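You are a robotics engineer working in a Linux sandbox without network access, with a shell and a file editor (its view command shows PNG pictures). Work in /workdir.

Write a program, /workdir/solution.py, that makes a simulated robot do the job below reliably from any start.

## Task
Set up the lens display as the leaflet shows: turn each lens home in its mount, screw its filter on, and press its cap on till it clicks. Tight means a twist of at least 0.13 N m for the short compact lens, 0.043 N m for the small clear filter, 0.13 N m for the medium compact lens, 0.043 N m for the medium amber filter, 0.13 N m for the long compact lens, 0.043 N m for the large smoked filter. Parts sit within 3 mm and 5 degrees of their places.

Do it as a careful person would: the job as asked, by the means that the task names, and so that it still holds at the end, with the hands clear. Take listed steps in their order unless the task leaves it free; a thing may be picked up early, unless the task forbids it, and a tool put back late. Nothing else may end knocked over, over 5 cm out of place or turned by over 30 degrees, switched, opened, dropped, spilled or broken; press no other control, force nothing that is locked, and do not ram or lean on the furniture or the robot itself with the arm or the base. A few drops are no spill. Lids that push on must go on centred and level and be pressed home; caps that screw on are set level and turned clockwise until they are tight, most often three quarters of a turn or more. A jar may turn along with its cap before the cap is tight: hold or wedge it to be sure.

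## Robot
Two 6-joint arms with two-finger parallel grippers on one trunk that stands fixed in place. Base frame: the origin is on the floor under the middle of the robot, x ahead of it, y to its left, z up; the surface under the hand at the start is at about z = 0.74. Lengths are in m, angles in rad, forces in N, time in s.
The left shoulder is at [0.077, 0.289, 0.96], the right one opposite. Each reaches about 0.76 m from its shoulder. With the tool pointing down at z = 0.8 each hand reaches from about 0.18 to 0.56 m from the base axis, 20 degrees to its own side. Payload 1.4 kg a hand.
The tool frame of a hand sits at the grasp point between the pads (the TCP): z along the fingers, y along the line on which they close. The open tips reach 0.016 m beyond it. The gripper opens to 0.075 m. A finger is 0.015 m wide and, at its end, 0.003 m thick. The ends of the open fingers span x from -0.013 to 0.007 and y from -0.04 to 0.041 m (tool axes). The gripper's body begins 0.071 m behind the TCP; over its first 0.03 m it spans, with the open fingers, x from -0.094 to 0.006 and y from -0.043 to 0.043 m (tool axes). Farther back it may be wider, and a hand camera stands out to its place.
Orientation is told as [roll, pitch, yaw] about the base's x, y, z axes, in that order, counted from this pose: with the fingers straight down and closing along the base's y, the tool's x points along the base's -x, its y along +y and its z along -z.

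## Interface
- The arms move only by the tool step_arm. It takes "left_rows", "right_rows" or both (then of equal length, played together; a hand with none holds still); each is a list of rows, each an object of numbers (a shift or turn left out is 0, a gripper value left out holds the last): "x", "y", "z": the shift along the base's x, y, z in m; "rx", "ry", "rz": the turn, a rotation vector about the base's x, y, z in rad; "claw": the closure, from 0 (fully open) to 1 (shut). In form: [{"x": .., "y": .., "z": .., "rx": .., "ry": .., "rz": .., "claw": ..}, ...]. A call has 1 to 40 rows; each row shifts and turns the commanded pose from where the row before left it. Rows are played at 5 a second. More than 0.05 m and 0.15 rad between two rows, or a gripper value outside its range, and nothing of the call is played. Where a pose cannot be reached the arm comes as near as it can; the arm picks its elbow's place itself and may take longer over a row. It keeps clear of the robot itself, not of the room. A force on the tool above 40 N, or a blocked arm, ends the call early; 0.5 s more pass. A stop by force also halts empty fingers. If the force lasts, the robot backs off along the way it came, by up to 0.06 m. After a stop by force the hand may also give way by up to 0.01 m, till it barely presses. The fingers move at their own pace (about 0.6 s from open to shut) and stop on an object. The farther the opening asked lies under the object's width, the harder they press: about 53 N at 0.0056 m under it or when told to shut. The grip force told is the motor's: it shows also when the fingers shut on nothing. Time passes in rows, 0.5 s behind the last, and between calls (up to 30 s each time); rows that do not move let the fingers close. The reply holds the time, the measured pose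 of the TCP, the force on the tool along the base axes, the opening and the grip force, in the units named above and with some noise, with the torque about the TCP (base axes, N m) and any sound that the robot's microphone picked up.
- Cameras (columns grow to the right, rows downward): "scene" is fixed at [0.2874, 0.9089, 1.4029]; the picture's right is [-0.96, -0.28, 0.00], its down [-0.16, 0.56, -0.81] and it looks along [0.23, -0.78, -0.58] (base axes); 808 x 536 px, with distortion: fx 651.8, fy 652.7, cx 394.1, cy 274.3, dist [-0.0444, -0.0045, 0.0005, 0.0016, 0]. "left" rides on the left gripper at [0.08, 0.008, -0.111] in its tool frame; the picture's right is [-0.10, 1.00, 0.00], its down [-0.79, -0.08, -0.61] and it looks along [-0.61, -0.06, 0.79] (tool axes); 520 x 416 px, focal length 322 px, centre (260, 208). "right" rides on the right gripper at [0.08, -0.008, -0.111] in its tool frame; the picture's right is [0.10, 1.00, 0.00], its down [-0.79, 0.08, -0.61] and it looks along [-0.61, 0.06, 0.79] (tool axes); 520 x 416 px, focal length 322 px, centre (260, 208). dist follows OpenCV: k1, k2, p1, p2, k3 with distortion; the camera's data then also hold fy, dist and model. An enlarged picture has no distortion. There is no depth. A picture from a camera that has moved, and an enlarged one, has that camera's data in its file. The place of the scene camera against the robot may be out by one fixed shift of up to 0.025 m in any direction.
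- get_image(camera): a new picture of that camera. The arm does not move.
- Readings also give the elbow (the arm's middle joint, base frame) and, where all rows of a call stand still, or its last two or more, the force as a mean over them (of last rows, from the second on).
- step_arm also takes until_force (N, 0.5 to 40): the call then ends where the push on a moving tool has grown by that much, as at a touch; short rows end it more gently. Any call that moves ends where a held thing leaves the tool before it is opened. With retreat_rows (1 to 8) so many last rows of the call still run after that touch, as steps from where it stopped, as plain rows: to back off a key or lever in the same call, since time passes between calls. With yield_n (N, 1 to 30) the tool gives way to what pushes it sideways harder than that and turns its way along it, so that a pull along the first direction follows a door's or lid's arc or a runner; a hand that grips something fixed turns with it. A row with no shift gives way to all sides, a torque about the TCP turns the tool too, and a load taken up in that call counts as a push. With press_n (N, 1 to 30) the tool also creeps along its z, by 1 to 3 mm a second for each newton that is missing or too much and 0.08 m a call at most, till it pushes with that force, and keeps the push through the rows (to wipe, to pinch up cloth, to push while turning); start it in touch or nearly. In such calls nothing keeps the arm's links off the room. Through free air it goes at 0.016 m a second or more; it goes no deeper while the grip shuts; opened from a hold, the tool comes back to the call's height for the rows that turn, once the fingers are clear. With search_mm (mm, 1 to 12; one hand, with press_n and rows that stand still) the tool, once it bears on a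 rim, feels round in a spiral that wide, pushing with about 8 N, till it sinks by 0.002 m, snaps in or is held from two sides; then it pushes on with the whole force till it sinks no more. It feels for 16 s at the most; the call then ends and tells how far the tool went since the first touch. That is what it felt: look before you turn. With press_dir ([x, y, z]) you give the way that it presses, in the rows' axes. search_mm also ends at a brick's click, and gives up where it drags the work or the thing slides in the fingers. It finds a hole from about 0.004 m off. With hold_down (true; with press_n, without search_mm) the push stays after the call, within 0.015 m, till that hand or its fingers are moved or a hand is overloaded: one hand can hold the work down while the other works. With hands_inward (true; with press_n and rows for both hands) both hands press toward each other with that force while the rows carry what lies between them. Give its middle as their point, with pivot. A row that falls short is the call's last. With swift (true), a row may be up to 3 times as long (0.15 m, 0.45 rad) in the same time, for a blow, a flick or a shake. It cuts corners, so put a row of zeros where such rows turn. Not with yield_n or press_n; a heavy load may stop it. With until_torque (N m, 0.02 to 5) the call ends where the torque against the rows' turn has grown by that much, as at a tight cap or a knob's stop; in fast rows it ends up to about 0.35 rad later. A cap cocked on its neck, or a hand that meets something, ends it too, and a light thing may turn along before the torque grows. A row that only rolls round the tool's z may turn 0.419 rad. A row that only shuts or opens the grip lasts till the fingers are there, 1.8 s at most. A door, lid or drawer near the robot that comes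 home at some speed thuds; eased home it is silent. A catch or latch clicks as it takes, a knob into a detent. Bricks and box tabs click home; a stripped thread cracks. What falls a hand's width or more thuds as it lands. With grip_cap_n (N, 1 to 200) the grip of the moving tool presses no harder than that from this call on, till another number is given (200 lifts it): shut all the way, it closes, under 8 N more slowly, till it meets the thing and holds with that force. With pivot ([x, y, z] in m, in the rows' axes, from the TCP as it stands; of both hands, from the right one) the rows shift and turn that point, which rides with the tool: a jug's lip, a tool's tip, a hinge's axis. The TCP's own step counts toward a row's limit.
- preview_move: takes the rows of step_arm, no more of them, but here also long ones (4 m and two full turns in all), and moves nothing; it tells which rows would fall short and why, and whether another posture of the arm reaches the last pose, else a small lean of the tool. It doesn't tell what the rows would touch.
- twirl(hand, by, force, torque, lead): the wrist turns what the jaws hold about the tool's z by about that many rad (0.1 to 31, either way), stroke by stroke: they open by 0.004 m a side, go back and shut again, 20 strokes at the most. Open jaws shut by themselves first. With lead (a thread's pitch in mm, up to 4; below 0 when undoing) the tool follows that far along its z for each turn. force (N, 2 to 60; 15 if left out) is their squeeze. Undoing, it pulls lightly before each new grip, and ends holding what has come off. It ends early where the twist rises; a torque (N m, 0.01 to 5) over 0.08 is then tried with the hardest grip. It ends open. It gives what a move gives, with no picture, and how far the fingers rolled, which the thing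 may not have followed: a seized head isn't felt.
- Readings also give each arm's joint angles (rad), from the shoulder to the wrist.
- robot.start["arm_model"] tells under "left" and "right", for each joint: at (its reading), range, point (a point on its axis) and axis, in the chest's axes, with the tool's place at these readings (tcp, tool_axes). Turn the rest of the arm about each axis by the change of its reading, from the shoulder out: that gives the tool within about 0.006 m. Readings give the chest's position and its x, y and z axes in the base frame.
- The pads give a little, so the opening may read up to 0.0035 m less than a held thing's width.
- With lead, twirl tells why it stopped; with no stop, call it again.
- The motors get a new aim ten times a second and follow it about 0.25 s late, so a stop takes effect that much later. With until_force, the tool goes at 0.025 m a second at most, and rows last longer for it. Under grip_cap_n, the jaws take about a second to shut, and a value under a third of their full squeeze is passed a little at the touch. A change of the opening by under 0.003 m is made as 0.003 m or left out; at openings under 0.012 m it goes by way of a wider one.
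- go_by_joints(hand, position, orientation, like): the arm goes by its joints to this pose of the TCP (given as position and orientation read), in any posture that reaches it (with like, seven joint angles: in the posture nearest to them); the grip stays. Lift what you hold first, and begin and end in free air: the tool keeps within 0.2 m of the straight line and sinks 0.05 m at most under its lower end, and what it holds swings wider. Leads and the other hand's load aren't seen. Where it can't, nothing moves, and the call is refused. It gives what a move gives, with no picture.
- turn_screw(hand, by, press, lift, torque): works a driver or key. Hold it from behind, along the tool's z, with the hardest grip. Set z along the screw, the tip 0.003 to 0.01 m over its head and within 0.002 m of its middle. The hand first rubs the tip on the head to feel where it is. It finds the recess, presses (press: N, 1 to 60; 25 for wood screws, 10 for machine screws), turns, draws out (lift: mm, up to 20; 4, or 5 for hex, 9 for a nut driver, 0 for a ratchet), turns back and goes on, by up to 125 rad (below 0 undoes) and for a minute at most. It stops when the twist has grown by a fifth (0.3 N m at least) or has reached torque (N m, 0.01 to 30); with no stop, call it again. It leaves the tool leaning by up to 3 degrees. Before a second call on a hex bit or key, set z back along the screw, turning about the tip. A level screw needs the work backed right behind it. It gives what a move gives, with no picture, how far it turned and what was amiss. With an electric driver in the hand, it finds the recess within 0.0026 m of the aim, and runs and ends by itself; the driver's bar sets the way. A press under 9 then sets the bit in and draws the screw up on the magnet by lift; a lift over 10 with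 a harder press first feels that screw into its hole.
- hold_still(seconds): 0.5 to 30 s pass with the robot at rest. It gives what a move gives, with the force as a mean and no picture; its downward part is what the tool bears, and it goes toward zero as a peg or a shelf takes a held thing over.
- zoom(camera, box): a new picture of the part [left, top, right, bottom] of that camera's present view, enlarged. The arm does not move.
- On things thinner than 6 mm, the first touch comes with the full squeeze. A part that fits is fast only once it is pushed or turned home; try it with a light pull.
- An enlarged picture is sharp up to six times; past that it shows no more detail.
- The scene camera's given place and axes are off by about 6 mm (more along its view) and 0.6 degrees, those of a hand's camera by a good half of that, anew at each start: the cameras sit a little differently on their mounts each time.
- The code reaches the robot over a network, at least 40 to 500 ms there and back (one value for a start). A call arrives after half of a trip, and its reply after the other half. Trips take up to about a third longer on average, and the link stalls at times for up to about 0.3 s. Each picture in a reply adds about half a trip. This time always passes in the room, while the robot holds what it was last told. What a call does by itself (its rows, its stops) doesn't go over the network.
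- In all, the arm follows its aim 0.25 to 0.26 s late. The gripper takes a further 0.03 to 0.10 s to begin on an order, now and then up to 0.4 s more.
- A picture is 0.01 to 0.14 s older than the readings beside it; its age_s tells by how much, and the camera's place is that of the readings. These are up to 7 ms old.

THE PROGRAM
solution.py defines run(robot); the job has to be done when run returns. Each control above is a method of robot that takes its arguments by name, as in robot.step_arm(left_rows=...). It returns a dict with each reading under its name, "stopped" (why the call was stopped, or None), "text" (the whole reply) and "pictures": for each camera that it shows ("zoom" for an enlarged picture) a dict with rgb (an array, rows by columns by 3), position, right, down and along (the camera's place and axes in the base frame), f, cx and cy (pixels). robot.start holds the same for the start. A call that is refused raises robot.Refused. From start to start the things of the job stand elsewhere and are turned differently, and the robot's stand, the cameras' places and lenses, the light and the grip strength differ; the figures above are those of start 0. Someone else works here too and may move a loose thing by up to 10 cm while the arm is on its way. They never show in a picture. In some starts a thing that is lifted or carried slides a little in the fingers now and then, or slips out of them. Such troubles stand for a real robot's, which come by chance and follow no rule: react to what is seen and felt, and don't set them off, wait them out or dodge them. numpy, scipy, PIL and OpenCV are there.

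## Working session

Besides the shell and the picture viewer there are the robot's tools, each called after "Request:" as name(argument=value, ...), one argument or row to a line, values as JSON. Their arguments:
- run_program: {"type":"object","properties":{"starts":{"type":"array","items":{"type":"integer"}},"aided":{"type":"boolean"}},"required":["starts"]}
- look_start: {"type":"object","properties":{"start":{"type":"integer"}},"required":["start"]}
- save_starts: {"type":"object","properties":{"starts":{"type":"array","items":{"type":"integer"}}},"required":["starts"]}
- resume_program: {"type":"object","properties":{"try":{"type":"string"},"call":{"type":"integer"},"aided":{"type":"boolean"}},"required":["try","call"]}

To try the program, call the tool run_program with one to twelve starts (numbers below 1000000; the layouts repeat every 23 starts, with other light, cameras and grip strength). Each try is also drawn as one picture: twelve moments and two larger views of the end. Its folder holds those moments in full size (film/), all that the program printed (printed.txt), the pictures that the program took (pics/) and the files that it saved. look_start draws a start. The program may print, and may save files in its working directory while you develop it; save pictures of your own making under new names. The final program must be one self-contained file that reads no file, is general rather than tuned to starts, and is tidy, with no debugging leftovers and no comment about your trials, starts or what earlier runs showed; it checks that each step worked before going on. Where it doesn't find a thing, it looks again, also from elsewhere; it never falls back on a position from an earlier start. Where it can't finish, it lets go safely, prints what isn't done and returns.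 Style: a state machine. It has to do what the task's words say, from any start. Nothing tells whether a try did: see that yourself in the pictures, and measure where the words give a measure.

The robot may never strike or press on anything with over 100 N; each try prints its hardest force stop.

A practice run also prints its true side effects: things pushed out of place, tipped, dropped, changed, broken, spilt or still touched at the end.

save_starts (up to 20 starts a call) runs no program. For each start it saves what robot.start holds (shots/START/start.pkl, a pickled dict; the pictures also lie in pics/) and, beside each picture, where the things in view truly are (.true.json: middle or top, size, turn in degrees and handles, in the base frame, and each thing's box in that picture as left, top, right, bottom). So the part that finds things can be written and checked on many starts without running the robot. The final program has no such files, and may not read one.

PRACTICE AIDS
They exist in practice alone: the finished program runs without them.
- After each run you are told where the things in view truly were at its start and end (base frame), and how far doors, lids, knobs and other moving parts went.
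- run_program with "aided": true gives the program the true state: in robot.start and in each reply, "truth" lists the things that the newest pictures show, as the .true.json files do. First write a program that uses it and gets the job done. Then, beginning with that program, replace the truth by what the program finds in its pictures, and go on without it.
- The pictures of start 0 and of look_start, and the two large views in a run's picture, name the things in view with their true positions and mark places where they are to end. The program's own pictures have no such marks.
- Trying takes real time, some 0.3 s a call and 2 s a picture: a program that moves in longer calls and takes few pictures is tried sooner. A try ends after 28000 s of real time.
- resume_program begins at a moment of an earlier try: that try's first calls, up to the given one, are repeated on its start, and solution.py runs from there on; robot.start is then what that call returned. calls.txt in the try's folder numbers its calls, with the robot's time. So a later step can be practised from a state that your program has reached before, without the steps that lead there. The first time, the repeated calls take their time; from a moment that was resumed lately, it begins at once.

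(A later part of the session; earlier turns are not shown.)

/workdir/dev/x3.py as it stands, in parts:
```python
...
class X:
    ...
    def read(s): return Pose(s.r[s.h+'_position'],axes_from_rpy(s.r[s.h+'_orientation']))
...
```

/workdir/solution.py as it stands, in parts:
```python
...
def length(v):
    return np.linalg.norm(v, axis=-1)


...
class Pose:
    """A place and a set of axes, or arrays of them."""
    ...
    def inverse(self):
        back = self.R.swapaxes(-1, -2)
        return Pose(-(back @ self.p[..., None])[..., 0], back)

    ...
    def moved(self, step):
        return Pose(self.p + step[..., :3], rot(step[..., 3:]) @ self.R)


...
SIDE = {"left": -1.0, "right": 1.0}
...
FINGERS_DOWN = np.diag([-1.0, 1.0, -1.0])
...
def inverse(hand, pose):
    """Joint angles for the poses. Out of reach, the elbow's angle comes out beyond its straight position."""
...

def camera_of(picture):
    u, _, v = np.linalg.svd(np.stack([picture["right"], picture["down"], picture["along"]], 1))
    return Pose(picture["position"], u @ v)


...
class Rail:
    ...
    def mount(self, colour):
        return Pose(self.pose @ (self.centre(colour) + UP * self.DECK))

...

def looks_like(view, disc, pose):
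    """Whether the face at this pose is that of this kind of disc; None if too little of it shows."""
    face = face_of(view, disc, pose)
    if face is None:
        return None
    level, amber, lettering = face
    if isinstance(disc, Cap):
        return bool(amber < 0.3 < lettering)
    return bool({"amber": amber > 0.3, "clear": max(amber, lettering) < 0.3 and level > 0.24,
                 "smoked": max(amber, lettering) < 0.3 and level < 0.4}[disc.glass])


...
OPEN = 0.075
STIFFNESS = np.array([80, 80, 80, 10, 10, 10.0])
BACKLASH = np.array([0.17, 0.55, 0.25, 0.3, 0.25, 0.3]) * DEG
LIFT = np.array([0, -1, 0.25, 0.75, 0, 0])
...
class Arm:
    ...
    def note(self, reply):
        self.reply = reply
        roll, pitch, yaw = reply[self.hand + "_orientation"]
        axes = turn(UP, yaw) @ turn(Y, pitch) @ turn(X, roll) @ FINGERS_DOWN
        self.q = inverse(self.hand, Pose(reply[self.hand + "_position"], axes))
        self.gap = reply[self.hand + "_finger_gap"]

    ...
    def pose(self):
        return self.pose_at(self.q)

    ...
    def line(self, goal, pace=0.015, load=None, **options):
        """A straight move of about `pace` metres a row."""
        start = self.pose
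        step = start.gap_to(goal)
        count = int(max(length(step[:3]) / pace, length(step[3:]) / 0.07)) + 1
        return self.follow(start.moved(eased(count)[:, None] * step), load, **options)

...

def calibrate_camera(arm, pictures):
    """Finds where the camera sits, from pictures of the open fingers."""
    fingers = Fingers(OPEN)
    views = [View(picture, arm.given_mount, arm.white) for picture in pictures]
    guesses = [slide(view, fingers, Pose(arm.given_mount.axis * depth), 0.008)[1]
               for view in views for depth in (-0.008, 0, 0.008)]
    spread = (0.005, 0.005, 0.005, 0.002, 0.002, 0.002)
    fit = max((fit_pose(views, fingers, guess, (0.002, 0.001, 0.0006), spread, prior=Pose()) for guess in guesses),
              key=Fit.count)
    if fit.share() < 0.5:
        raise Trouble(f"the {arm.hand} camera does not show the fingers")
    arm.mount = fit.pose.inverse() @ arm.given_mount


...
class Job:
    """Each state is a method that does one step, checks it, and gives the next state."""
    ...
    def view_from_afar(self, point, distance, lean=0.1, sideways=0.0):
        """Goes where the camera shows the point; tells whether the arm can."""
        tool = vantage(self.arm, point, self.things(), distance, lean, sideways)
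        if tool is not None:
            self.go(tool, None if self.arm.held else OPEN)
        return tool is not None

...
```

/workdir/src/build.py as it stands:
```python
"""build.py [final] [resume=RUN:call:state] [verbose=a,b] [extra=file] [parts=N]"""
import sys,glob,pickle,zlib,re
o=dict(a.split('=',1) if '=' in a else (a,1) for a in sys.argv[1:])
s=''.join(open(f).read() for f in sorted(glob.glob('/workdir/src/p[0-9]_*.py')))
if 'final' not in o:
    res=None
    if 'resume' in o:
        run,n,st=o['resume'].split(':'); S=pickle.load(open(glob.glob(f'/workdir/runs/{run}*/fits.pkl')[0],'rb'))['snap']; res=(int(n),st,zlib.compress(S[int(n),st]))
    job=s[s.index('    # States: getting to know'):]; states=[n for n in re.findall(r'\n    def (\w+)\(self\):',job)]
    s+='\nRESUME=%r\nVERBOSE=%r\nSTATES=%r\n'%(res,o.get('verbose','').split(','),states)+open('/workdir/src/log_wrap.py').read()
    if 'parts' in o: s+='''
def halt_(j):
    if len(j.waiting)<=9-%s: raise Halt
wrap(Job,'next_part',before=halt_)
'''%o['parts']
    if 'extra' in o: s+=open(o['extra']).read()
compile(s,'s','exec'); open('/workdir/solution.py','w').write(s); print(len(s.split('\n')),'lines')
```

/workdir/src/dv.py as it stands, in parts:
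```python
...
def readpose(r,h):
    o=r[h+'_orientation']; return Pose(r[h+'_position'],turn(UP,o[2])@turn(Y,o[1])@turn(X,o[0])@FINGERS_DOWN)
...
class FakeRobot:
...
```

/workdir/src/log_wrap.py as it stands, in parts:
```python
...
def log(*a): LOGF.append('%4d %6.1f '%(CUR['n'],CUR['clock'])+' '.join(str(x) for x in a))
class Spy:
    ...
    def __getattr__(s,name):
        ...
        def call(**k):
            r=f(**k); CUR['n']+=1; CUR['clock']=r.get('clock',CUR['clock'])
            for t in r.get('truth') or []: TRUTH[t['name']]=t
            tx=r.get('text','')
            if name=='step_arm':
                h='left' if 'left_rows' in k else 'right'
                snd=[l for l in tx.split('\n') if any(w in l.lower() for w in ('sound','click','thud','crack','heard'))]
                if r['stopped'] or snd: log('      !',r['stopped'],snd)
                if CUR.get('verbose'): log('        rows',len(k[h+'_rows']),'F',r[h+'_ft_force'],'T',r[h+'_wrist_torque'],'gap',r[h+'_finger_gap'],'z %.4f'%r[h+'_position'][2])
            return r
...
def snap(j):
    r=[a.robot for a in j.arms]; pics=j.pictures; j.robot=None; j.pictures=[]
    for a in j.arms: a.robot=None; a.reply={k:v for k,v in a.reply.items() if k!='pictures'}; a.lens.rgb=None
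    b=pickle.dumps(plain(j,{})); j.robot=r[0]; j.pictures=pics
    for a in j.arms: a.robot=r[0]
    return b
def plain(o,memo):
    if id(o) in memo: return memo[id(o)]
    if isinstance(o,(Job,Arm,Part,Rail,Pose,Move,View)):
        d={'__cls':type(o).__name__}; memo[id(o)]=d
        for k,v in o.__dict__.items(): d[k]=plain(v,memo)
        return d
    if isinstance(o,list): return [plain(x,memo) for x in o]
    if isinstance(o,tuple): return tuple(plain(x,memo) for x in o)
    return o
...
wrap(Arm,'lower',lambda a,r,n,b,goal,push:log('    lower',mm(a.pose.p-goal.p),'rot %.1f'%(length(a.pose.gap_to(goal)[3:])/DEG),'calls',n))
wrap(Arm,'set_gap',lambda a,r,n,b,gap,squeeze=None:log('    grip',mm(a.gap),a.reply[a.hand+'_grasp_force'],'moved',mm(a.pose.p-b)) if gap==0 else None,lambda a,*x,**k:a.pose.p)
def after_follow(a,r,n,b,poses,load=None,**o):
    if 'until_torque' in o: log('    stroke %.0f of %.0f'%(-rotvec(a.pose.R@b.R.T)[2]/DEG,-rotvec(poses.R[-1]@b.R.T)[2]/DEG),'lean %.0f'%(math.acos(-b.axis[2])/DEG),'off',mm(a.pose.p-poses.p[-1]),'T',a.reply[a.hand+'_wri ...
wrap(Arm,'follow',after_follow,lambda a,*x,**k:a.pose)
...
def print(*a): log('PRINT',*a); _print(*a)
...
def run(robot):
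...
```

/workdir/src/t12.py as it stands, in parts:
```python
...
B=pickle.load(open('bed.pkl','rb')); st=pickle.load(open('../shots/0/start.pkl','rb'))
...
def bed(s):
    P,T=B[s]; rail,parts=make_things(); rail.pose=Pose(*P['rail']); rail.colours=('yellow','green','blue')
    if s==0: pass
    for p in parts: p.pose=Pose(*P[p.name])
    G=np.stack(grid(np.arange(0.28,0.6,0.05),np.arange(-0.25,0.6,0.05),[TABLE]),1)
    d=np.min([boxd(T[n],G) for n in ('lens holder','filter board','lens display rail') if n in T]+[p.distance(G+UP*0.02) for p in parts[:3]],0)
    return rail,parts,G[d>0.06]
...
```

```bash
cd /workdir/src; sed -i "s/        for k,v in o.__dict__.items(): d\[k\]=plain(v,memo)/        for k,v in o.__dict__.items():\n            if not callable(v): d[k]=plain(v,memo)/" log_wrap.py; cat > mock.py <<'E'
import sys,os,subprocess
subprocess.run([sys.executable,'/workdir/src/build.py'])
from t12 import *
import t12
src=open('/workdir/solution.py').read(); G={}; exec(compile(src,'solution.py','exec'),G); os.chdir('/tmp')
s=int(sys.argv[1]); P,T=B[s]; _,_,spots=bed(s); Pose=G['Pose']
class Mock:
    class Refused(Exception): pass
    def __init__(m):
        m.start=st; m.pose={h:G['Arm'](FakeRobot(st),h).pose for h in SIDE}; m.pose={h:G['forward'](h,G['inverse'](h,readpose(st,h))) for h in SIDE}; m.gap={h:0.075 for h in SIDE}; m.t=0; m.mount={h:m.pose[h].inverse()@G['camera_of'](st['pictures'][h]) for h in SIDE}; m.k=0
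    def reply(m,stopped=None):
        r=dict(stopped=stopped,text='click',clock=m.t)
        for h in SIDE: r.update({h+'_position':m.pose[h].p,h+'_orientation':Rotation.from_matrix(m.pose[h].R@FINGERS_DOWN).as_euler('xyz'),h+'_finger_gap':m.gap[h],h+'_wrist_torque':[0,0,0.3],h+'_ft_force':[0,0,0],h+'_grasp_force':0})
        return r
    def go_by_joints(m,**k): return m.reply()
    def step_arm(m,left_rows=None,right_rows=None,**o):
        h='left' if left_rows else 'right'; j=J[0]; assert 1<=len(left_rows or right_rows)<=40
        for r in left_rows or right_rows:
            d=np.array([r[k] for k in ('x','y','z','rx','ry','rz')]); assert length(d[:3])<=0.05 and length(d[3:])<=0.15; m.pose[h]=m.pose[h].moved(d); m.t+=0.2
            if 'claw' in r: m.gap[h]=0.075*(1-r['claw']) if r['claw']<1 else 2*j.part.radius-0.0005
        m.t+=0.7; m.k+='until_torque' in o
        return m.reply('torque' if 'until_torque' in o and m.k%3==0 else None)
    def get_image(m,camera):
        c=m.pose[camera]@m.mount[camera]; p=dict(st['pictures'][camera]); p.update(position=c.p,right=c.R[:,0],down=c.R[:,1],along=c.R[:,2]); return dict(pictures={camera:p,'zoom':p})
    def zoom(m,camera,box): assert 0<=box[0]<box[2]<=520 and 0<=box[1]<box[3]<=416,box; return m.get_image(camera)
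J=[]; Job=G['Job']
def calibrate(j):
    J.append(j); j.rail.pose=Pose(*P['rail']); j.rail.colours=('yellow','green','blue'); j.spots=spots
    for p in j.parts: p.pose=Pose(*P[p.name])
    j.view_from_afar(j.rail.pose.p,0.28,-0.2,0.9)
    return j.next_part
Job.calibrate=calibrate; G['calibrate_camera']=lambda *a:None; Job.match=lambda j,v,sh,g,r,sp:g; G['looks_like']=lambda *a:True
def search(j,v,w): pass
Job.search=search
def lower(a,goal,push): a.line(goal,pace=0.003)
G['Arm'].lower=lower; G['BACKLASH'][:]=1e-9; G['STIFFNESS'][:]=1e9
G['run'](Mock()); print(G['LOGF'][-1])
E
python mock.py 0; grep -v settle /tmp/log.txt | head -70
```

```text
1858 lines
         ~~~~~~~~~^^^^^^^^^^^^^^^^^
  File "solution.py", line 904, in send
    self.note(self.robot.step_arm(**{self.hand + "_rows": rows[first:first + 40]}, **options))
              ~~~~~~~~~~~~~~~~~~~^^^^^^^^^^^^^^^^^^^^^^^^^^^^^^^^^^^^^^^^^^^^^^^^^^^^^^^^^^^^
  File "solution.py", line 1758, in call
    r=f(**k); CUR['n']+=1; CUR['clock']=r.get('clock',CUR['clock'])
  File "/workdir/src/mock.py", line 17, in step_arm
    h='left' if left_rows else 'right'; j=J[0]; assert 1<=len(left_rows or right_rows)<=40
                                          ~^^^
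IndexError: list index out of range

   2    0.0 Traceback (most recent call last):
  File "solution.py", line 1850, in run
    if RESUME is None: j.run()
                       ~~~~~^^
  File "solution.py", line 1300, in run
    state = state()
  File "solution.py", line 1772, in g
    r=f(self,*a,**k)
  File "solution.py", line 1466, in survey
    self.use(arm)
    ~~~~~~~~^^^^^
  File "solution.py", line 1332, in use
    self.park()
    ~~~~~~~~~^^
  File "solution.py", line 1336, in park
    self.go(lookout(self.arm.hand, -0.85 * SIDE[self.arm.hand], 0), OPEN)
    ~~~~~~~^^^^^^^^^^^^^^^^^^^^^^^^^^^^^^^^^^^^^^^^^^^^^^^^^^^^^^^^^^^^^^
  File "solution.py", line 1339, in go
    self.arm.travel(tool, [Table, Leaflet, *self.things()], gap)
    ~~~~~~~~~~~~~~~^^^^^^^^^^^^^^^^^^^^^^^^^^^^^^^^^^^^^^^^^^^^^
  File "solution.py", line 1022, in travel
    if self.play(np.stack([np.interp(moments, time, q) for q in paths[best].T], 1), gap=gap):
       ~~~~~~~~~^^^^^^^^^^^^^^^^^^^^^^^^^^^^^^^^^^^^^^^^^^^^^^^^^^^^^^^^^^^^^^^^^^^^^^^^^^^^
  File "solution.py", line 927, in play
    return self.send(aims, **options)
           ~~~~~~~~~^^^^^^^^^^^^^^^^^
  File "solution.py", line 904, in send
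    self.note(self.robot.step_arm(**{self.hand + "_rows": rows[first:first + 40]}, **options))
              ~~~~~~~~~~~~~~~~~~~^^^^^^^^^^^^^^^^^^^^^^^^^^^^^^^^^^^^^^^^^^^^^^^^^^^^^^^^^^^^
  File "solution.py", line 1758, in call
    r=f(**k); CUR['n']+=1; CUR['clock']=r.get('clock',CUR['clock'])
  File "/workdir/src/mock.py", line 17, in step_arm
    h='left' if left_rows else 'right'; j=J[0]; assert 1<=len(left_rows or right_rows)<=40
                                          ~^^^
IndexError: list index out of range

   0    0.0 == survey   
   2    0.0 Traceback (most recent call last):
  File "solution.py", line 1850, in run
    if RESUME is None: j.run()
                       ~~~~~^^
  File "solution.py", line 1300, in run
    state = state()
  File "solution.py", line 1772, in g
    r=f(self,*a,**k)
  File "solution.py", line 1466, in survey
    self.use(arm)
    ~~~~~~~~^^^^^
  File "solution.py", line 1332, in use
    self.park()
    ~~~~~~~~~^^
  File "solution.py", line 1336, in park
    self.go(lookout(self.arm.hand, -0.85 * SIDE[self.arm.hand], 0), OPEN)
    ~~~~~~~^^^^^^^^^^^^^^^^^^^^^^^^^^^^^^^^^^^^^^^^^^^^^^^^^^^^^^^^^^^^^^
  File "solution.py", line 1339, in go
    self.arm.travel(tool, [Table, Leaflet, *self.things()], gap)
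    ~~~~~~~~~~~~~~~^^^^^^^^^^^^^^^^^^^^^^^^^^^^^^^^^^^^^^^^^^^^^
  File "solution.py", line 1022, in travel
    if self.play(np.stack([np.interp(moments, time, q) for q in paths[best].T], 1), gap=gap):
       ~~~~~~~~~^^^^^^^^^^^^^^^^^^^^^^^^^^^^^^^^^^^^^^^^^^^^^^^^^^^^^^^^^^^^^^^^^^^^^^^^^^^^
  File "solution.py", line 927, in play
    return self.send(aims, **options)
           ~~~~~~~~~^^^^^^^^^^^^^^^^^
  File "solution.py", line 904, in send
    self.note(self.robot.step_arm(**{self.hand + "_rows": rows[first:first + 40]}, **options))
              ~~~~~~~~~~~~~~~~~~~^^^^^^^^^^^^^^^^^^^^^^^^^^^^^^^^^^^^^^^^^^^^^^^^^^^^^^^^^^^^
  File "solution.py", line 1758, in call
    r=f(**k); CUR['n']+=1; CUR['clock']=r.get('clock',CUR['clock'])
  File "/workdir/src/mock.py", line 17, in step_arm
    h='left' if left_rows else 'right'; j=J[0]; assert 1<=len(left_rows or right_rows)<=40
                                          ~^^^
IndexError: list index out of range
```

```bash
cd /workdir/src; sed -i "s/; j=J\[0\]; assert/; j=J and J[0]; assert/" mock.py; for s in 0 1 7; do python mock.py $s | tail -8 | cut -c1-200; done; grep -v -e settle -e lower /tmp/log.txt | head -30 | cut -c1-170
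```

```text
1858 lines
short lens: it does not come tight
medium lens: it does not come tight
long lens: it does not come tight
The lens display is set up.
 499  880.1 PRINT The lens display is set up.
1858 lines
long lens: it does not come tight
The lens display is set up.
 453  713.8 PRINT The lens display is set up.
1858 lines
short lens: it does not come tight
medium lens: it does not come tight
long lens: it does not come tight
The lens display is set up.
 519  894.8 PRINT The lens display is set up.
   0    0.0 == survey   
   3    3.1       ! None ['click']
   4    6.2       ! None ['click']
   7    9.1       ! None ['click']
  10   11.2       ! None ['click']
  12   13.5       ! None ['click']
  14   15.8       ! None ['click']
  16   18.3       ! None ['click']
  17   20.8       ! None ['click']
  20   22.9       ! None ['click']
  23   25.0       ! None ['click']
  25   27.5       ! None ['click']
  27   30.8       ! None ['click']
  27   30.8 == next_part  right 
  27   30.8 == find short lens right [680.0 307.0 760.0] 
  28   37.5       ! None ['click']
  29   42.0       ! None ['click']
  30   42.0 == plan short lens left [680.0 307.0 760.0] 
  30   42.0    move left lean 36 cost 1.2 seat spots 38
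  30   42.0 == pick short lens left [680.0 307.0 760.0] 
  31   43.5       ! None ['click']
  33   44.4       ! None ['click']
  34   46.1       ! None ['click']
  36   47.0       ! None ['click']
  37   47.9       ! None ['click']
  37   47.9     grip [49.5] 0 moved [0.0 0.0 0.0]
  38   50.0       ! None ['click']
  38   50.0 == insert short lens left [680.0 307.0 760.0] 
  39   52.9       ! None ['click']
  41   54.6       ! None ['click']
```

```bash
cd /workdir/src; python build.py parts=3 verbose=tighten
```

```text
1862 lines
```

Request:
run_program(
  starts=[20,16,0,19],
  aided=true,
)

```text
start 20: the program ran to its end; ended at 108 s after 56 calls; force stops 0; side effects: show lens short is still touched; picture: runs/023_start20/film.png
truly, at the start (base frame, m): lens display rail middle [0.476, 0.074, 0.752], turned 95.0 degrees; short compact lens middle [0.71, 0.402, 0.76], turned 156.0 degrees; small clear filter middle [0.508, -0.365, 0.759], turned -84.0 degrees; small pinch cap middle [0.524, -0.255, 0.759], turned -79.0 degrees; medium compact lens middle [0.343, 0.279, 0.767], turned -165.0 degrees; medium amber filter middle [0.414, -0.236, 0.759], turned -64.0 degrees; medium pinch cap middle [0.571, -0.319, 0.759], turned -65.0 degrees; long compact lens middle [0.393, 0.488, 0.769], turned 87.0 degrees; large smoked filter middle [0.461, -0.301, 0.759], turned -44.0 degrees; large pinch cap middle [0.477, -0.19, 0.759], turned -51.0 degrees; lens holder middle [0.535, 0.37, 0.747], turned -122.0 degrees; filter board middle [0.492, -0.278, 0.747], turned -54.0 degrees
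truly, at the end (base frame, m): lens display rail middle [0.476, 0.074, 0.752], turned 95.0 degrees; short compact lens middle [0.475, -0.018, 0.851], turned 106.0 degrees; small clear filter middle [0.508, -0.365, 0.759], turned -84.0 degrees; small pinch cap middle [0.524, -0.255, 0.759], turned -79.0 degrees; medium compact lens middle [0.343, 0.279, 0.767], turned -165.0 degrees; medium amber filter middle [0.414, -0.236, 0.759], turned -64.0 degrees; medium pinch cap middle [0.571, -0.319, 0.759], turned -65.0 degrees; long compact lens middle [0.393, 0.488, 0.769], turned 87.0 degrees; large smoked filter middle [0.461, -0.301, 0.759], turned -44.0 degrees; large pinch cap middle [0.477, -0.19, 0.759], turned -51.0 degrees; filter board middle [0.492, -0.278, 0.747], turned -54.0 degrees; leaflet middle [0.812, 0.127, 0.873], turned -94.0 degrees; lens holder middle [0.535, 0.37, 0.747], turned -122.0 degrees
short lens: its seat is not to be seen
se.p)
           ~~~~~~~~^^^^^^^^^^^^^^^^^^^^^^^^^^^^^^^^^
  File "solution.py", line 1118, in handling
    cost = strain(arm, tools, opening(part), things)
  File "solution.py", line 1109, in strain
    fingers, body = arm.clearances(tools[usable], gap, [Table, Leaflet, *things])
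                                   ~~~~~^^^^^^^^
  File "solution.py", line 82, in __getitem__
    return Pose(self.p[index], self.R[index])
                               ~~~~~~^^^^^^^
IndexError: boolean index did not match indexed array along axis 0; size of axis is 36 but size of corresponding boolean axis is 53

start 16: the program ran to its end; ended at 214 s after 127 calls; force stops 0; side effects: show lens medium is still touched; picture: runs/023_start16/film.png
truly, at the start (base frame, m): lens display rail middle [0.474, 0.047, 0.752], turned -10.0 degrees; short compact lens middle [0.575, 0.272, 0.76], turned 24.0 degrees; small clear filter middle [0.47, -0.28, 0.759], turned -111.0 degrees; small pinch cap middle [0.534, -0.189, 0.759], turned -106.0 degrees; medium compact lens middle [0.351, 0.242, 0.767], turned -63.0 degrees; medium amber filter middle [0.445, -0.122, 0.759], turned -91.0 degrees; medium pinch cap middle [0.547, -0.268, 0.759], turned -92.0 degrees; long compact lens middle [0.656, 0.465, 0.769], turned 38.0 degrees; large smoked filter middle [0.457, -0.201, 0.759], turned -71.0 degrees; large pinch cap middle [0.522, -0.11, 0.759], turned -78.0 degrees; filter board middle [0.496, -0.195, 0.747], turned -81.0 degrees
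truly, at the end (base frame, m): lens display rail middle [0.474, 0.047, 0.752], turned -10.0 degrees; short compact lens middle [0.385, 0.072, 0.778], turned -75.0 degrees; small clear filter middle [0.47, -0.28, 0.759], turned -111.0 degrees; small pinch cap middle [0.534, -0.189, 0.759], turned -106.0 degrees; medium compact lens middle [0.476, 0.059, 0.866], turned -79.0 degrees; medium amber filter middle [0.445, -0.122, 0.759], turned -91.0 degrees; medium pinch cap middle [0.547, -0.268, 0.759], turned -92.0 degrees; long compact lens middle [0.656, 0.465, 0.769], turned 38.0 degrees; large smoked filter middle [0.457, -0.201, 0.759], turned -71.0 degrees; large pinch cap middle [0.522, -0.11, 0.759], turned -78.0 degrees; filter board middle [0.496, -0.195, 0.747], turned -81.0 degrees; leaflet middle [0.79, 0.171, 0.873], turned -83.0 degrees; lens holder middle [0.535, 0.42, 0.747], turned -122.0 degrees
medium lens: the left arm was stopped on its way (stopped in row 4 (left hand): the held thing left the tool; the commanded pose is now the measured one)
medium lens: its seat is not to be seen
se.p)
           ~~~~~~~~^^^^^^^^^^^^^^^^^^^^^^^^^^^^^^^^^
  File "solution.py", line 1118, in handling
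    cost = strain(arm, tools, opening(part), things)
  File "solution.py", line 1109, in strain
    fingers, body = arm.clearances(tools[usable], gap, [Table, Leaflet, *things])
                                   ~~~~~^^^^^^^^
  File "solution.py", line 82, in __getitem__
    return Pose(self.p[index], self.R[index])
                               ~~~~~~^^^^^^^
IndexError: boolean index did not match indexed array along axis 0; size of axis is 36 but size of corresponding boolean axis is 60

start 0: the program ran to its end; ended at 698 s after 441 calls; force stops 0; side effects: none; picture: runs/023_start0/film.png
truly, at the start (base frame, m): lens display rail middle [0.382, 0.076, 0.752], turned 2.0 degrees; short compact lens middle [0.513, 0.229, 0.76], turned 151.0 degrees; small clear filter middle [0.485, -0.248, 0.759], turned -85.0 degrees; small pinch cap middle [0.503, -0.138, 0.759], turned -80.0 degrees; medium compact lens middle [0.601, 0.127, 0.767], turned -83.0 degrees; medium amber filter middle [0.393, -0.117, 0.759], turned -65.0 degrees; medium pinch cap middle [0.549, -0.203, 0.759], turned -66.0 degrees; long compact lens middle [0.75, 0.514, 0.769], turned -56.0 degrees; large smoked filter middle [0.439, -0.182, 0.759], turned -45.0 degrees; large pinch cap middle [0.457, -0.072, 0.759], turned -52.0 degrees; filter board middle [0.471, -0.16, 0.747], turned -55.0 degrees; lens holder middle [0.535, 0.42, 0.747], turned -122.0 degrees
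truly, at the end (base frame, m): lens display rail middle [0.382, 0.077, 0.752], turned 2.0 degrees; short compact lens middle [0.289, 0.082, 0.778], turned 50.0 degrees; medium compact lens middle [0.381, 0.086, 0.785], turned -163.0 degrees; long compact lens middle [0.484, 0.533, 0.779], turned 45.0 degrees; lens holder middle [0.535, 0.42, 0.747], turned -122.0 degrees; orange filter slide middle [0.535, 0.951, 0.794], turned -90.0 degrees
short lens: it does not come tight
short lens: it is not to be seen
short lens: it is not to be seen
short lens: it is not to be seen
long lens: the way is beyond the left arm's reach
long lens: it is not between the fingers
long lens: it is not between the fingers
long lens: it is not between the fingers
long lens: it is not between the fingers
long lens: it is not between the fingers
long lens: it is not between the fingers
long lens: it is not between the fingers

start 19: the program ran to its end; ended at 123 s after 57 calls; force stops 0; side effects: show lens short is still touched; picture: runs/023_start19/film.png
truly, at the start (base frame, m): lens display rail middle [0.387, 0.103, 0.752], turned -172.0 degrees; short compact lens middle [0.666, 0.278, 0.76], turned 137.0 degrees; small clear filter middle [0.463, -0.287, 0.759], turned -77.0 degrees; small pinch cap middle [0.466, -0.175, 0.759], turned -72.0 degrees; medium compact lens middle [0.432, 0.418, 0.767], turned 112.0 degrees; medium amber filter middle [0.354, -0.169, 0.759], turned -57.0 degrees; medium pinch cap middle [0.52, -0.234, 0.759], turned -58.0 degrees; long compact lens middle [0.56, 0.252, 0.769], turned -172.0 degrees; large smoked filter middle [0.409, -0.228, 0.759], turned -37.0 degrees; large pinch cap middle [0.412, -0.116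, 0.759], turned -44.0 degrees; filter board middle [0.437, -0.202, 0.747], turned -47.0 degrees; lens holder middle [0.535, 0.42, 0.747], turned -122.0 degrees
truly, at the end (base frame, m): lens display rail middle [0.387, 0.103, 0.752], turned -172.0 degrees; short compact lens middle [0.479, 0.108, 0.853], turned 118.0 degrees; small clear filter middle [0.463, -0.287, 0.759], turned -77.0 degrees; medium compact lens middle [0.432, 0.418, 0.767], turned 112.0 degrees; medium amber filter middle [0.354, -0.169, 0.759], turned -57.0 degrees; medium pinch cap middle [0.52, -0.234, 0.759], turned -58.0 degrees; long compact lens middle [0.56, 0.252, 0.769], turned -172.0 degrees; large smoked filter middle [0.409, -0.228, 0.759], turned -37.0 degrees; large pinch cap middle [0.412, -0.116, 0.759], turned -44.0 degrees; filter board middle [0.437, -0.202, 0.747], turned -47.0 degrees; lens holder middle [0.535, 0.42, 0.747], turned -122.0 degrees; leaflet middle [0.829, 0.206, 0.873], turned -90.0 degrees
short lens: its seat is not to be seen
se.p)
           ~~~~~~~~^^^^^^^^^^^^^^^^^^^^^^^^^^^^^^^^^
  File "solution.py", line 1118, in handling
    cost = strain(arm, tools, opening(part), things)
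  File "solution.py", line 1109, in strain
    fingers, body = arm.clearances(tools[usable], gap, [Table, Leaflet, *things])
                                   ~~~~~^^^^^^^^
  File "solution.py", line 82, in __getitem__
    return Pose(self.p[index], self.R[index])
                               ~~~~~~^^^^^^^
IndexError: boolean index did not match indexed array along axis 0; size of axis is 36 but size of corresponding boolean axis is 70
```

```bash
cd /workdir/runs; cut -c1-200 023_start16/log.txt | grep -v "^ *File\|~~~\|\^\^" | head -120
```

```text
   0    0.0 == survey   
  26   35.2 == calibrate  right 
  43   70.9     left [ 0.1 -0.2 -0.1 -0.2  1.1 -2.1] [-1.0 0.8 0.9]
  43   70.9     right [-0.   0.4 -0.1 -0.7  0.2 -3. ] [-2.5 -2.4 2.7]
  43   70.9     short lens [580.6 280.4 758.3][-0.04 -0.02  1.  ] true [575.0 272.0 760.0] tilt 0 yaw 24.0
  43   70.9     medium lens [352.2 246.0 767.1][-0.01 -0.03  1.  ] true [351.0 242.0 767.0] tilt 0 yaw -63.0
  43   70.9     long lens [660.2 476.9 766.5][-0.77 -0.63 -0.02] true [656.0 465.0 769.0] tilt 90 yaw 38.0
  43   70.9     clear filter [470.3 -287.5 758.5][-0.01 -0.01  1.  ] true [470.0 -280.0 759.0] tilt 0 yaw -111.0
  43   70.9     amber filter [448.3 -123.3 761.0][-0.01  0.02  1.  ] true [445.0 -122.0 759.0] tilt 0 yaw -91.0
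  43   70.9     smoked filter [465.4 -202.6 752.8][0.02 0.   1.  ] true [457.0 -201.0 759.0] tilt 0 yaw -71.0
  43   70.9     small cap [541.2 -195.5 754.1][-0.01 -0.01  1.  ] true [534.0 -189.0 759.0] tilt 0 yaw -106.0
  43   70.9     medium cap [557.0 -279.2 755.6][-0.01  0.02  1.  ] true [547.0 -268.0 759.0] tilt 0 yaw -92.0
  43   70.9     large cap [525.0 -113.4 751.5][0.   0.01 1.  ] true [522.0 -110.0 759.0] tilt 0 yaw -78.0
  43   70.9 == next_part  left 
  43   70.9 == find short lens left [580.6 280.4 758.3] true [575.0 272.0 760.0] tilt 0 yaw 24.0
  45   99.2     search#0 short lens [575.7 279.6 762.6][-0.03 -0.01  1.  ] true [575.0 272.0 760.0] tilt 0 yaw 24.0
  45   99.2 == plan short lens left [575.7 279.6 762.6] true [575.0 272.0 760.0] tilt 0 yaw 24.0
  45   99.2    move left lean 16 cost 0.4 seat spots 60
  45   99.2 == pick short lens left [575.7 279.6 762.6] true [575.0 272.0 760.0] tilt 0 yaw 24.0
  47  101.4     match#1 short lens  FAIL 0.04 7 d [2.2 10.9 2.2] tilt 1.4
  47  101.4 == find short lens left [575.7 279.6 762.6] true [613.0 327.0 760.0] tilt 0 yaw 26.0
  49  103.4     search#2 short lens [615.9 331.8 759.8][-0.04 -0.01  1.  ] true [613.0 327.0 760.0] tilt 0 yaw 26.0
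  49  103.4 == plan short lens left [615.9 331.8 759.8] true [613.0 327.0 760.0] tilt 0 yaw 26.0
  49  103.4    move left lean 24 cost 0.6 seat spots 60
  49  103.4 == pick short lens left [615.9 331.8 759.8] true [613.0 327.0 760.0] tilt 0 yaw 26.0
  51  105.9     match#3 short lens  OK 0.89 152 d [-2.8 2.9 2.4] tilt 0.5
  52  107.3     settle [0.9 -0.0 2.4] -> [0.9 -0.0 2.4] rot 0.4 calls 0
  54  109.0     match#4 short lens  OK 0.94 141 d [-0.4 -0.2 0.5] tilt 0.2
  61  116.3     settle [-1.8 0.8 3.4] -> [-0.3 0.9 -0.5] rot 0.3 calls 7
  62  118.3     grip [49.0] 32.0 moved [-1.0 -0.1 0.1]
  63  120.6 == insert short lens left [611.9 334.3 762.6] true [609.0 327.0 801.0] tilt 1 yaw 26.0
  65  124.2     match#5 short lens held OK 0.82 75 d [0.6 -0.6 -2.3] tilt 0.7
  65  124.2     match#6 lens display rail  OK 0.69 191 d [-0.8 -2.6 1.7] tilt 0.1
  66  126.3     settle [0.3 -0.0 1.1] -> [0.3 -0.0 1.1] rot 0.3 calls 0
  67  126.3     match#7 short lens held OK 0.89 92 d [0.2 -0.2 -0.1] tilt 0.2
  67  126.3     match#8 lens display rail  OK 0.66 116 d [0.4 0.1 -2.6] tilt 0.5
  69  129.3     settle [0.8 0.4 2.6] -> [-0.2 0.1 -0.9] rot 0.2 calls 1
  73  134.0     lower [0.1 1.2 0.9] rot 0.4 calls 4
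  76  137.6 == tighten short lens left [385.0 71.6 778.0] true [385.0 72.0 778.0] tilt 0 yaw -13.0
  77  142.6         rows 21 F [-1.2, -0.9, -1.5] T [0.0, -0.03, -0.01] gap 0.0701 z 0.8324
  78  142.6     match#9 short lens  OK 0.88 151 d [1.3 5.2 1.6] tilt 0.9
  79  144.8         rows 5 F [-1.2, 0.2, 0.6] T [0.0, 0.03, 0.01] gap 0.0701 z 0.7953
  80  144.8     match#10 short lens  OK 0.95 157 d [0.2 -0.6 0.1] tilt 0.7
  81  146.4         rows 2 F [-0.9, -0.3, 0.9] T [0.02, 0.01, 0.01] gap 0.0701 z 0.7894
  82  147.3         rows 1 F [0.7, -0.6, 0.0] T [-0.03, 0.03, 0.0] gap 0.0701 z 0.7898
  83  148.2         rows 1 F [1.3, -0.3, -0.3] T [0.02, -0.03, -0.02] gap 0.0701 z 0.7898
  83  148.2     settle [-0.8 0.2 5.7] -> [-0.3 -0.8 -0.1] rot 0.3 calls 3
  84  150.6         rows 1 F [-0.9, 0.0, -0.6] T [-0.04, -0.07, 0.02] gap 0.0493 z 0.7891
  84  150.6     grip [49.3] 16.1 moved [0.5 0.1 -0.7]
  85  151.7         rows 2 F [0.4, -0.2, 4.3] T [-0.04, 0.07, 0.0] gap 0.0493 z 0.7883
  86  156.5       ! stopped in row 13 (left hand): the torque grew by the amount asked; the commanded pose is now the measured one []
  86  156.5         rows 37 F [0.7, 1.3, -0.5] T [-0.24, -0.03, -0.13] gap 0.0493 z 0.7881
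  86  156.5     stroke 60 of -175 lean 0 off [-1.9 -4.6 -1.6] T [-0.24, -0.03, -0.13] F [0.7, 1.3, -0.5] gap [49.3]
  87  157.9         rows 3 F [0.4, 0.5, 5.0] T [0.08, -0.01, 0.21] gap 0.0493 z 0.7873
  87  157.9     twist False turned 3.4 T [0.08, -0.01, 0.21] lag 0.32 moved [-0.3 -0.2 -0.8] gap [49.3]
  88  158.8         rows 1 F [2.3, -1.7, 1.2] T [0.01, 0.01, -0.03] gap 0.0493 z 0.7881
  89  160.0         rows 1 F [-0.4, -0.2, 0.7] T [0.0, 0.02, 0.0] gap 0.0702 z 0.7878
  90  163.3         rows 13 F [2.1, -0.7, 0.1] T [0.0, -0.02, -0.03] gap 0.0702 z 0.7891
  91  164.2         rows 1 F [-0.4, -0.7, -0.8] T [-0.01, 0.0, 0.0] gap 0.0702 z 0.7891
  91  164.2     settle [-2.6 -0.7 -0.8] -> [-0.6 0.1 -0.8] rot 0.3 calls 1
  92  166.6         rows 1 F [0.9, -1.5, 0.1] T [-0.04, -0.02, 0.01] gap 0.0494 z 0.7895
  92  166.6     grip [49.4] 15.5 moved [2.4 -0.7 0.4]
  93  167.9         rows 2 F [0.3, 0.2, 3.8] T [0.02, 0.04, -0.06] gap 0.0494 z 0.7880
  94  169.0       ! stopped in row 2 (left hand): the torque grew by the amount asked; the commanded pose is now the measured one []
  94  169.0         rows 37 F [-0.7, 0.8, 2.4] T [-0.21, -0.26, -0.07] gap 0.0494 z 0.7886
  94  169.0     stroke 1 of -175 lean 0 off [-1.3 -4.7 -1.3] T [-0.21, -0.26, -0.07] F [-0.7, 0.8, 2.4] gap [49.4]
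  95  170.3         rows 3 F [-2.4, 0.1, 4.1] T [-0.1, -0.24, 0.3] gap 0.0494 z 0.7875
  95  170.3     twist True turned 3.3 T [-0.1, -0.24, 0.3] lag 0.35 moved [-0.7 0.4 -1.1] gap [49.4]
  96  171.3         rows 1 F [0.9, 0.5, 0.5] T [-0.06, -0.13, -0.03] gap 0.0494 z 0.7882
  97  172.4         rows 1 F [-0.4, 0.3, 0.5] T [0.01, -0.03, 0.02] gap 0.0704 z 0.7877
  98  173.9         rows 4 F [0.0, 0.9, 0.2] T [-0.04, -0.01, -0.04] gap 0.0704 z 0.8386
  98  173.9 == next_part short lens left [386.6 76.2 779.7] true [385.0 72.0 778.0] tilt 0 yaw -75.0
  98  173.9 == find medium lens left [352.2 246.0 767.1] true [351.0 242.0 767.0] tilt 0 yaw -63.0
 100  177.5     search#11 medium lens [353.0 245.3 767.2][-0.01  0.01  1.  ] true [351.0 242.0 767.0] tilt 0 yaw -63.0
 100  177.5 == plan medium lens left [353.0 245.3 767.2] true [351.0 242.0 767.0] tilt 0 yaw -63.0
 100  177.5    move left lean 8 cost 0.1 seat spots 60
 100  177.5 == pick medium lens left [353.0 245.3 767.2] true [351.0 242.0 767.0] tilt 0 yaw -63.0
 102  179.8     match#12 medium lens  OK 0.72 129 d [0.5 -0.0 -0.7] tilt 0.9
 103  181.2     settle [0.9 0.6 -0.3] -> [0.9 0.6 -0.3] rot 0.4 calls 0
 105  182.8     match#13 medium lens  OK 0.71 109 d [-2.5 -0.8 1.8] tilt 1.0
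 106  184.1     settle [3.1 0.3 1.6] -> [-1.0 1.2 -1.2] rot 0.1 calls 1
 107  185.9     grip [53.4] 30.9 moved [-0.1 -0.5 -0.0]
 108  188.0 == insert medium lens left [350.2 244.9 768.4] true [348.0 243.0 812.0] tilt 1 yaw -63.0
 109  189.6       ! stopped in row 4 (left hand): the held thing left the tool; the commanded pose is now the measured one []
 109  189.6 PRINT medium lens: the left arm was stopped on its way (stopped in row 4 (left hand): the held thing left the tool; the commanded pose is now the measured one)
 109  189.6 == recover medium lens left [347.5 245.9 813.8] true [352.0 241.0 767.0] tilt 0 yaw -59.0
 112  193.4 == find medium lens left [404.3 203.0 831.1] true [352.0 241.0 767.0] tilt 0 yaw -59.0
 114  194.6     search#14 medium lens nowhere true [352.0 241.0 767.0] tilt 0 yaw -59.0
 116  197.5     search#15 medium lens [352.2 245.2 767.0][-0.01 -0.    1.  ] true [352.0 241.0 767.0] tilt 0 yaw -59.0
 116  197.5 == plan medium lens left [352.2 245.2 767.0] true [352.0 241.0 767.0] tilt 0 yaw -59.0
 116  197.5    move left lean 8 cost 0.1 seat spots 60
 116  197.5 == pick medium lens left [352.2 245.2 767.0] true [352.0 241.0 767.0] tilt 0 yaw -59.0
 118  200.6     match#16 medium lens  OK 0.79 141 d [2.2 0.1 -0.8] tilt 0.7
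 119  202.1     settle [0.1 -1.3 1.8] -> [0.1 -1.3 1.8] rot 0.4 calls 0
 121  203.8     match#17 medium lens  OK 0.68 107 d [-2.0 0.2 1.2] tilt 0.9
 122  205.1     settle [1.4 -1.3 3.1] -> [-0.8 0.6 -0.0] rot 0.4 calls 1
 123  206.8     grip [53.1] 31.7 moved [-0.8 0.3 -1.6]
 124  209.0 == insert medium lens left [351.8 245.5 767.4] true [350.0 242.0 814.0] tilt 1 yaw -59.0
 126  211.8     match#18 medium lens held OK 0.67 78 d [1.4 -1.0 -1.1] tilt 0.3
 126  211.8     match#19 lens display rail  FAIL 0.89 110 d [-3.2 -4.0 -0.8] tilt 0.1
 126  211.8 PRINT medium lens: its seat is not to be seen
 126  211.8 == recover medium lens left [476.3 59.3 837.2] true [477.0 59.0 835.0] tilt 0 yaw -79.0
 127  213.6 Traceback (most recent call last):
    if RESUME is None: j.run()
    state = state()
    r=f(self,*a,**k)
    cost = handling(arm, part, tools, self.things()).min(-1) + 3 * length(places.p - arm.pose.p)
    cost = strain(arm, tools, opening(part), things)
    fingers, body = arm.clearances(tools[usable], gap, [Table, Leaflet, *things])
    return Pose(self.p[index], self.R[index])
IndexError: boolean index did not match indexed array along axis 0; size of axis is 36 but size of corresponding boolean axis is 60
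```

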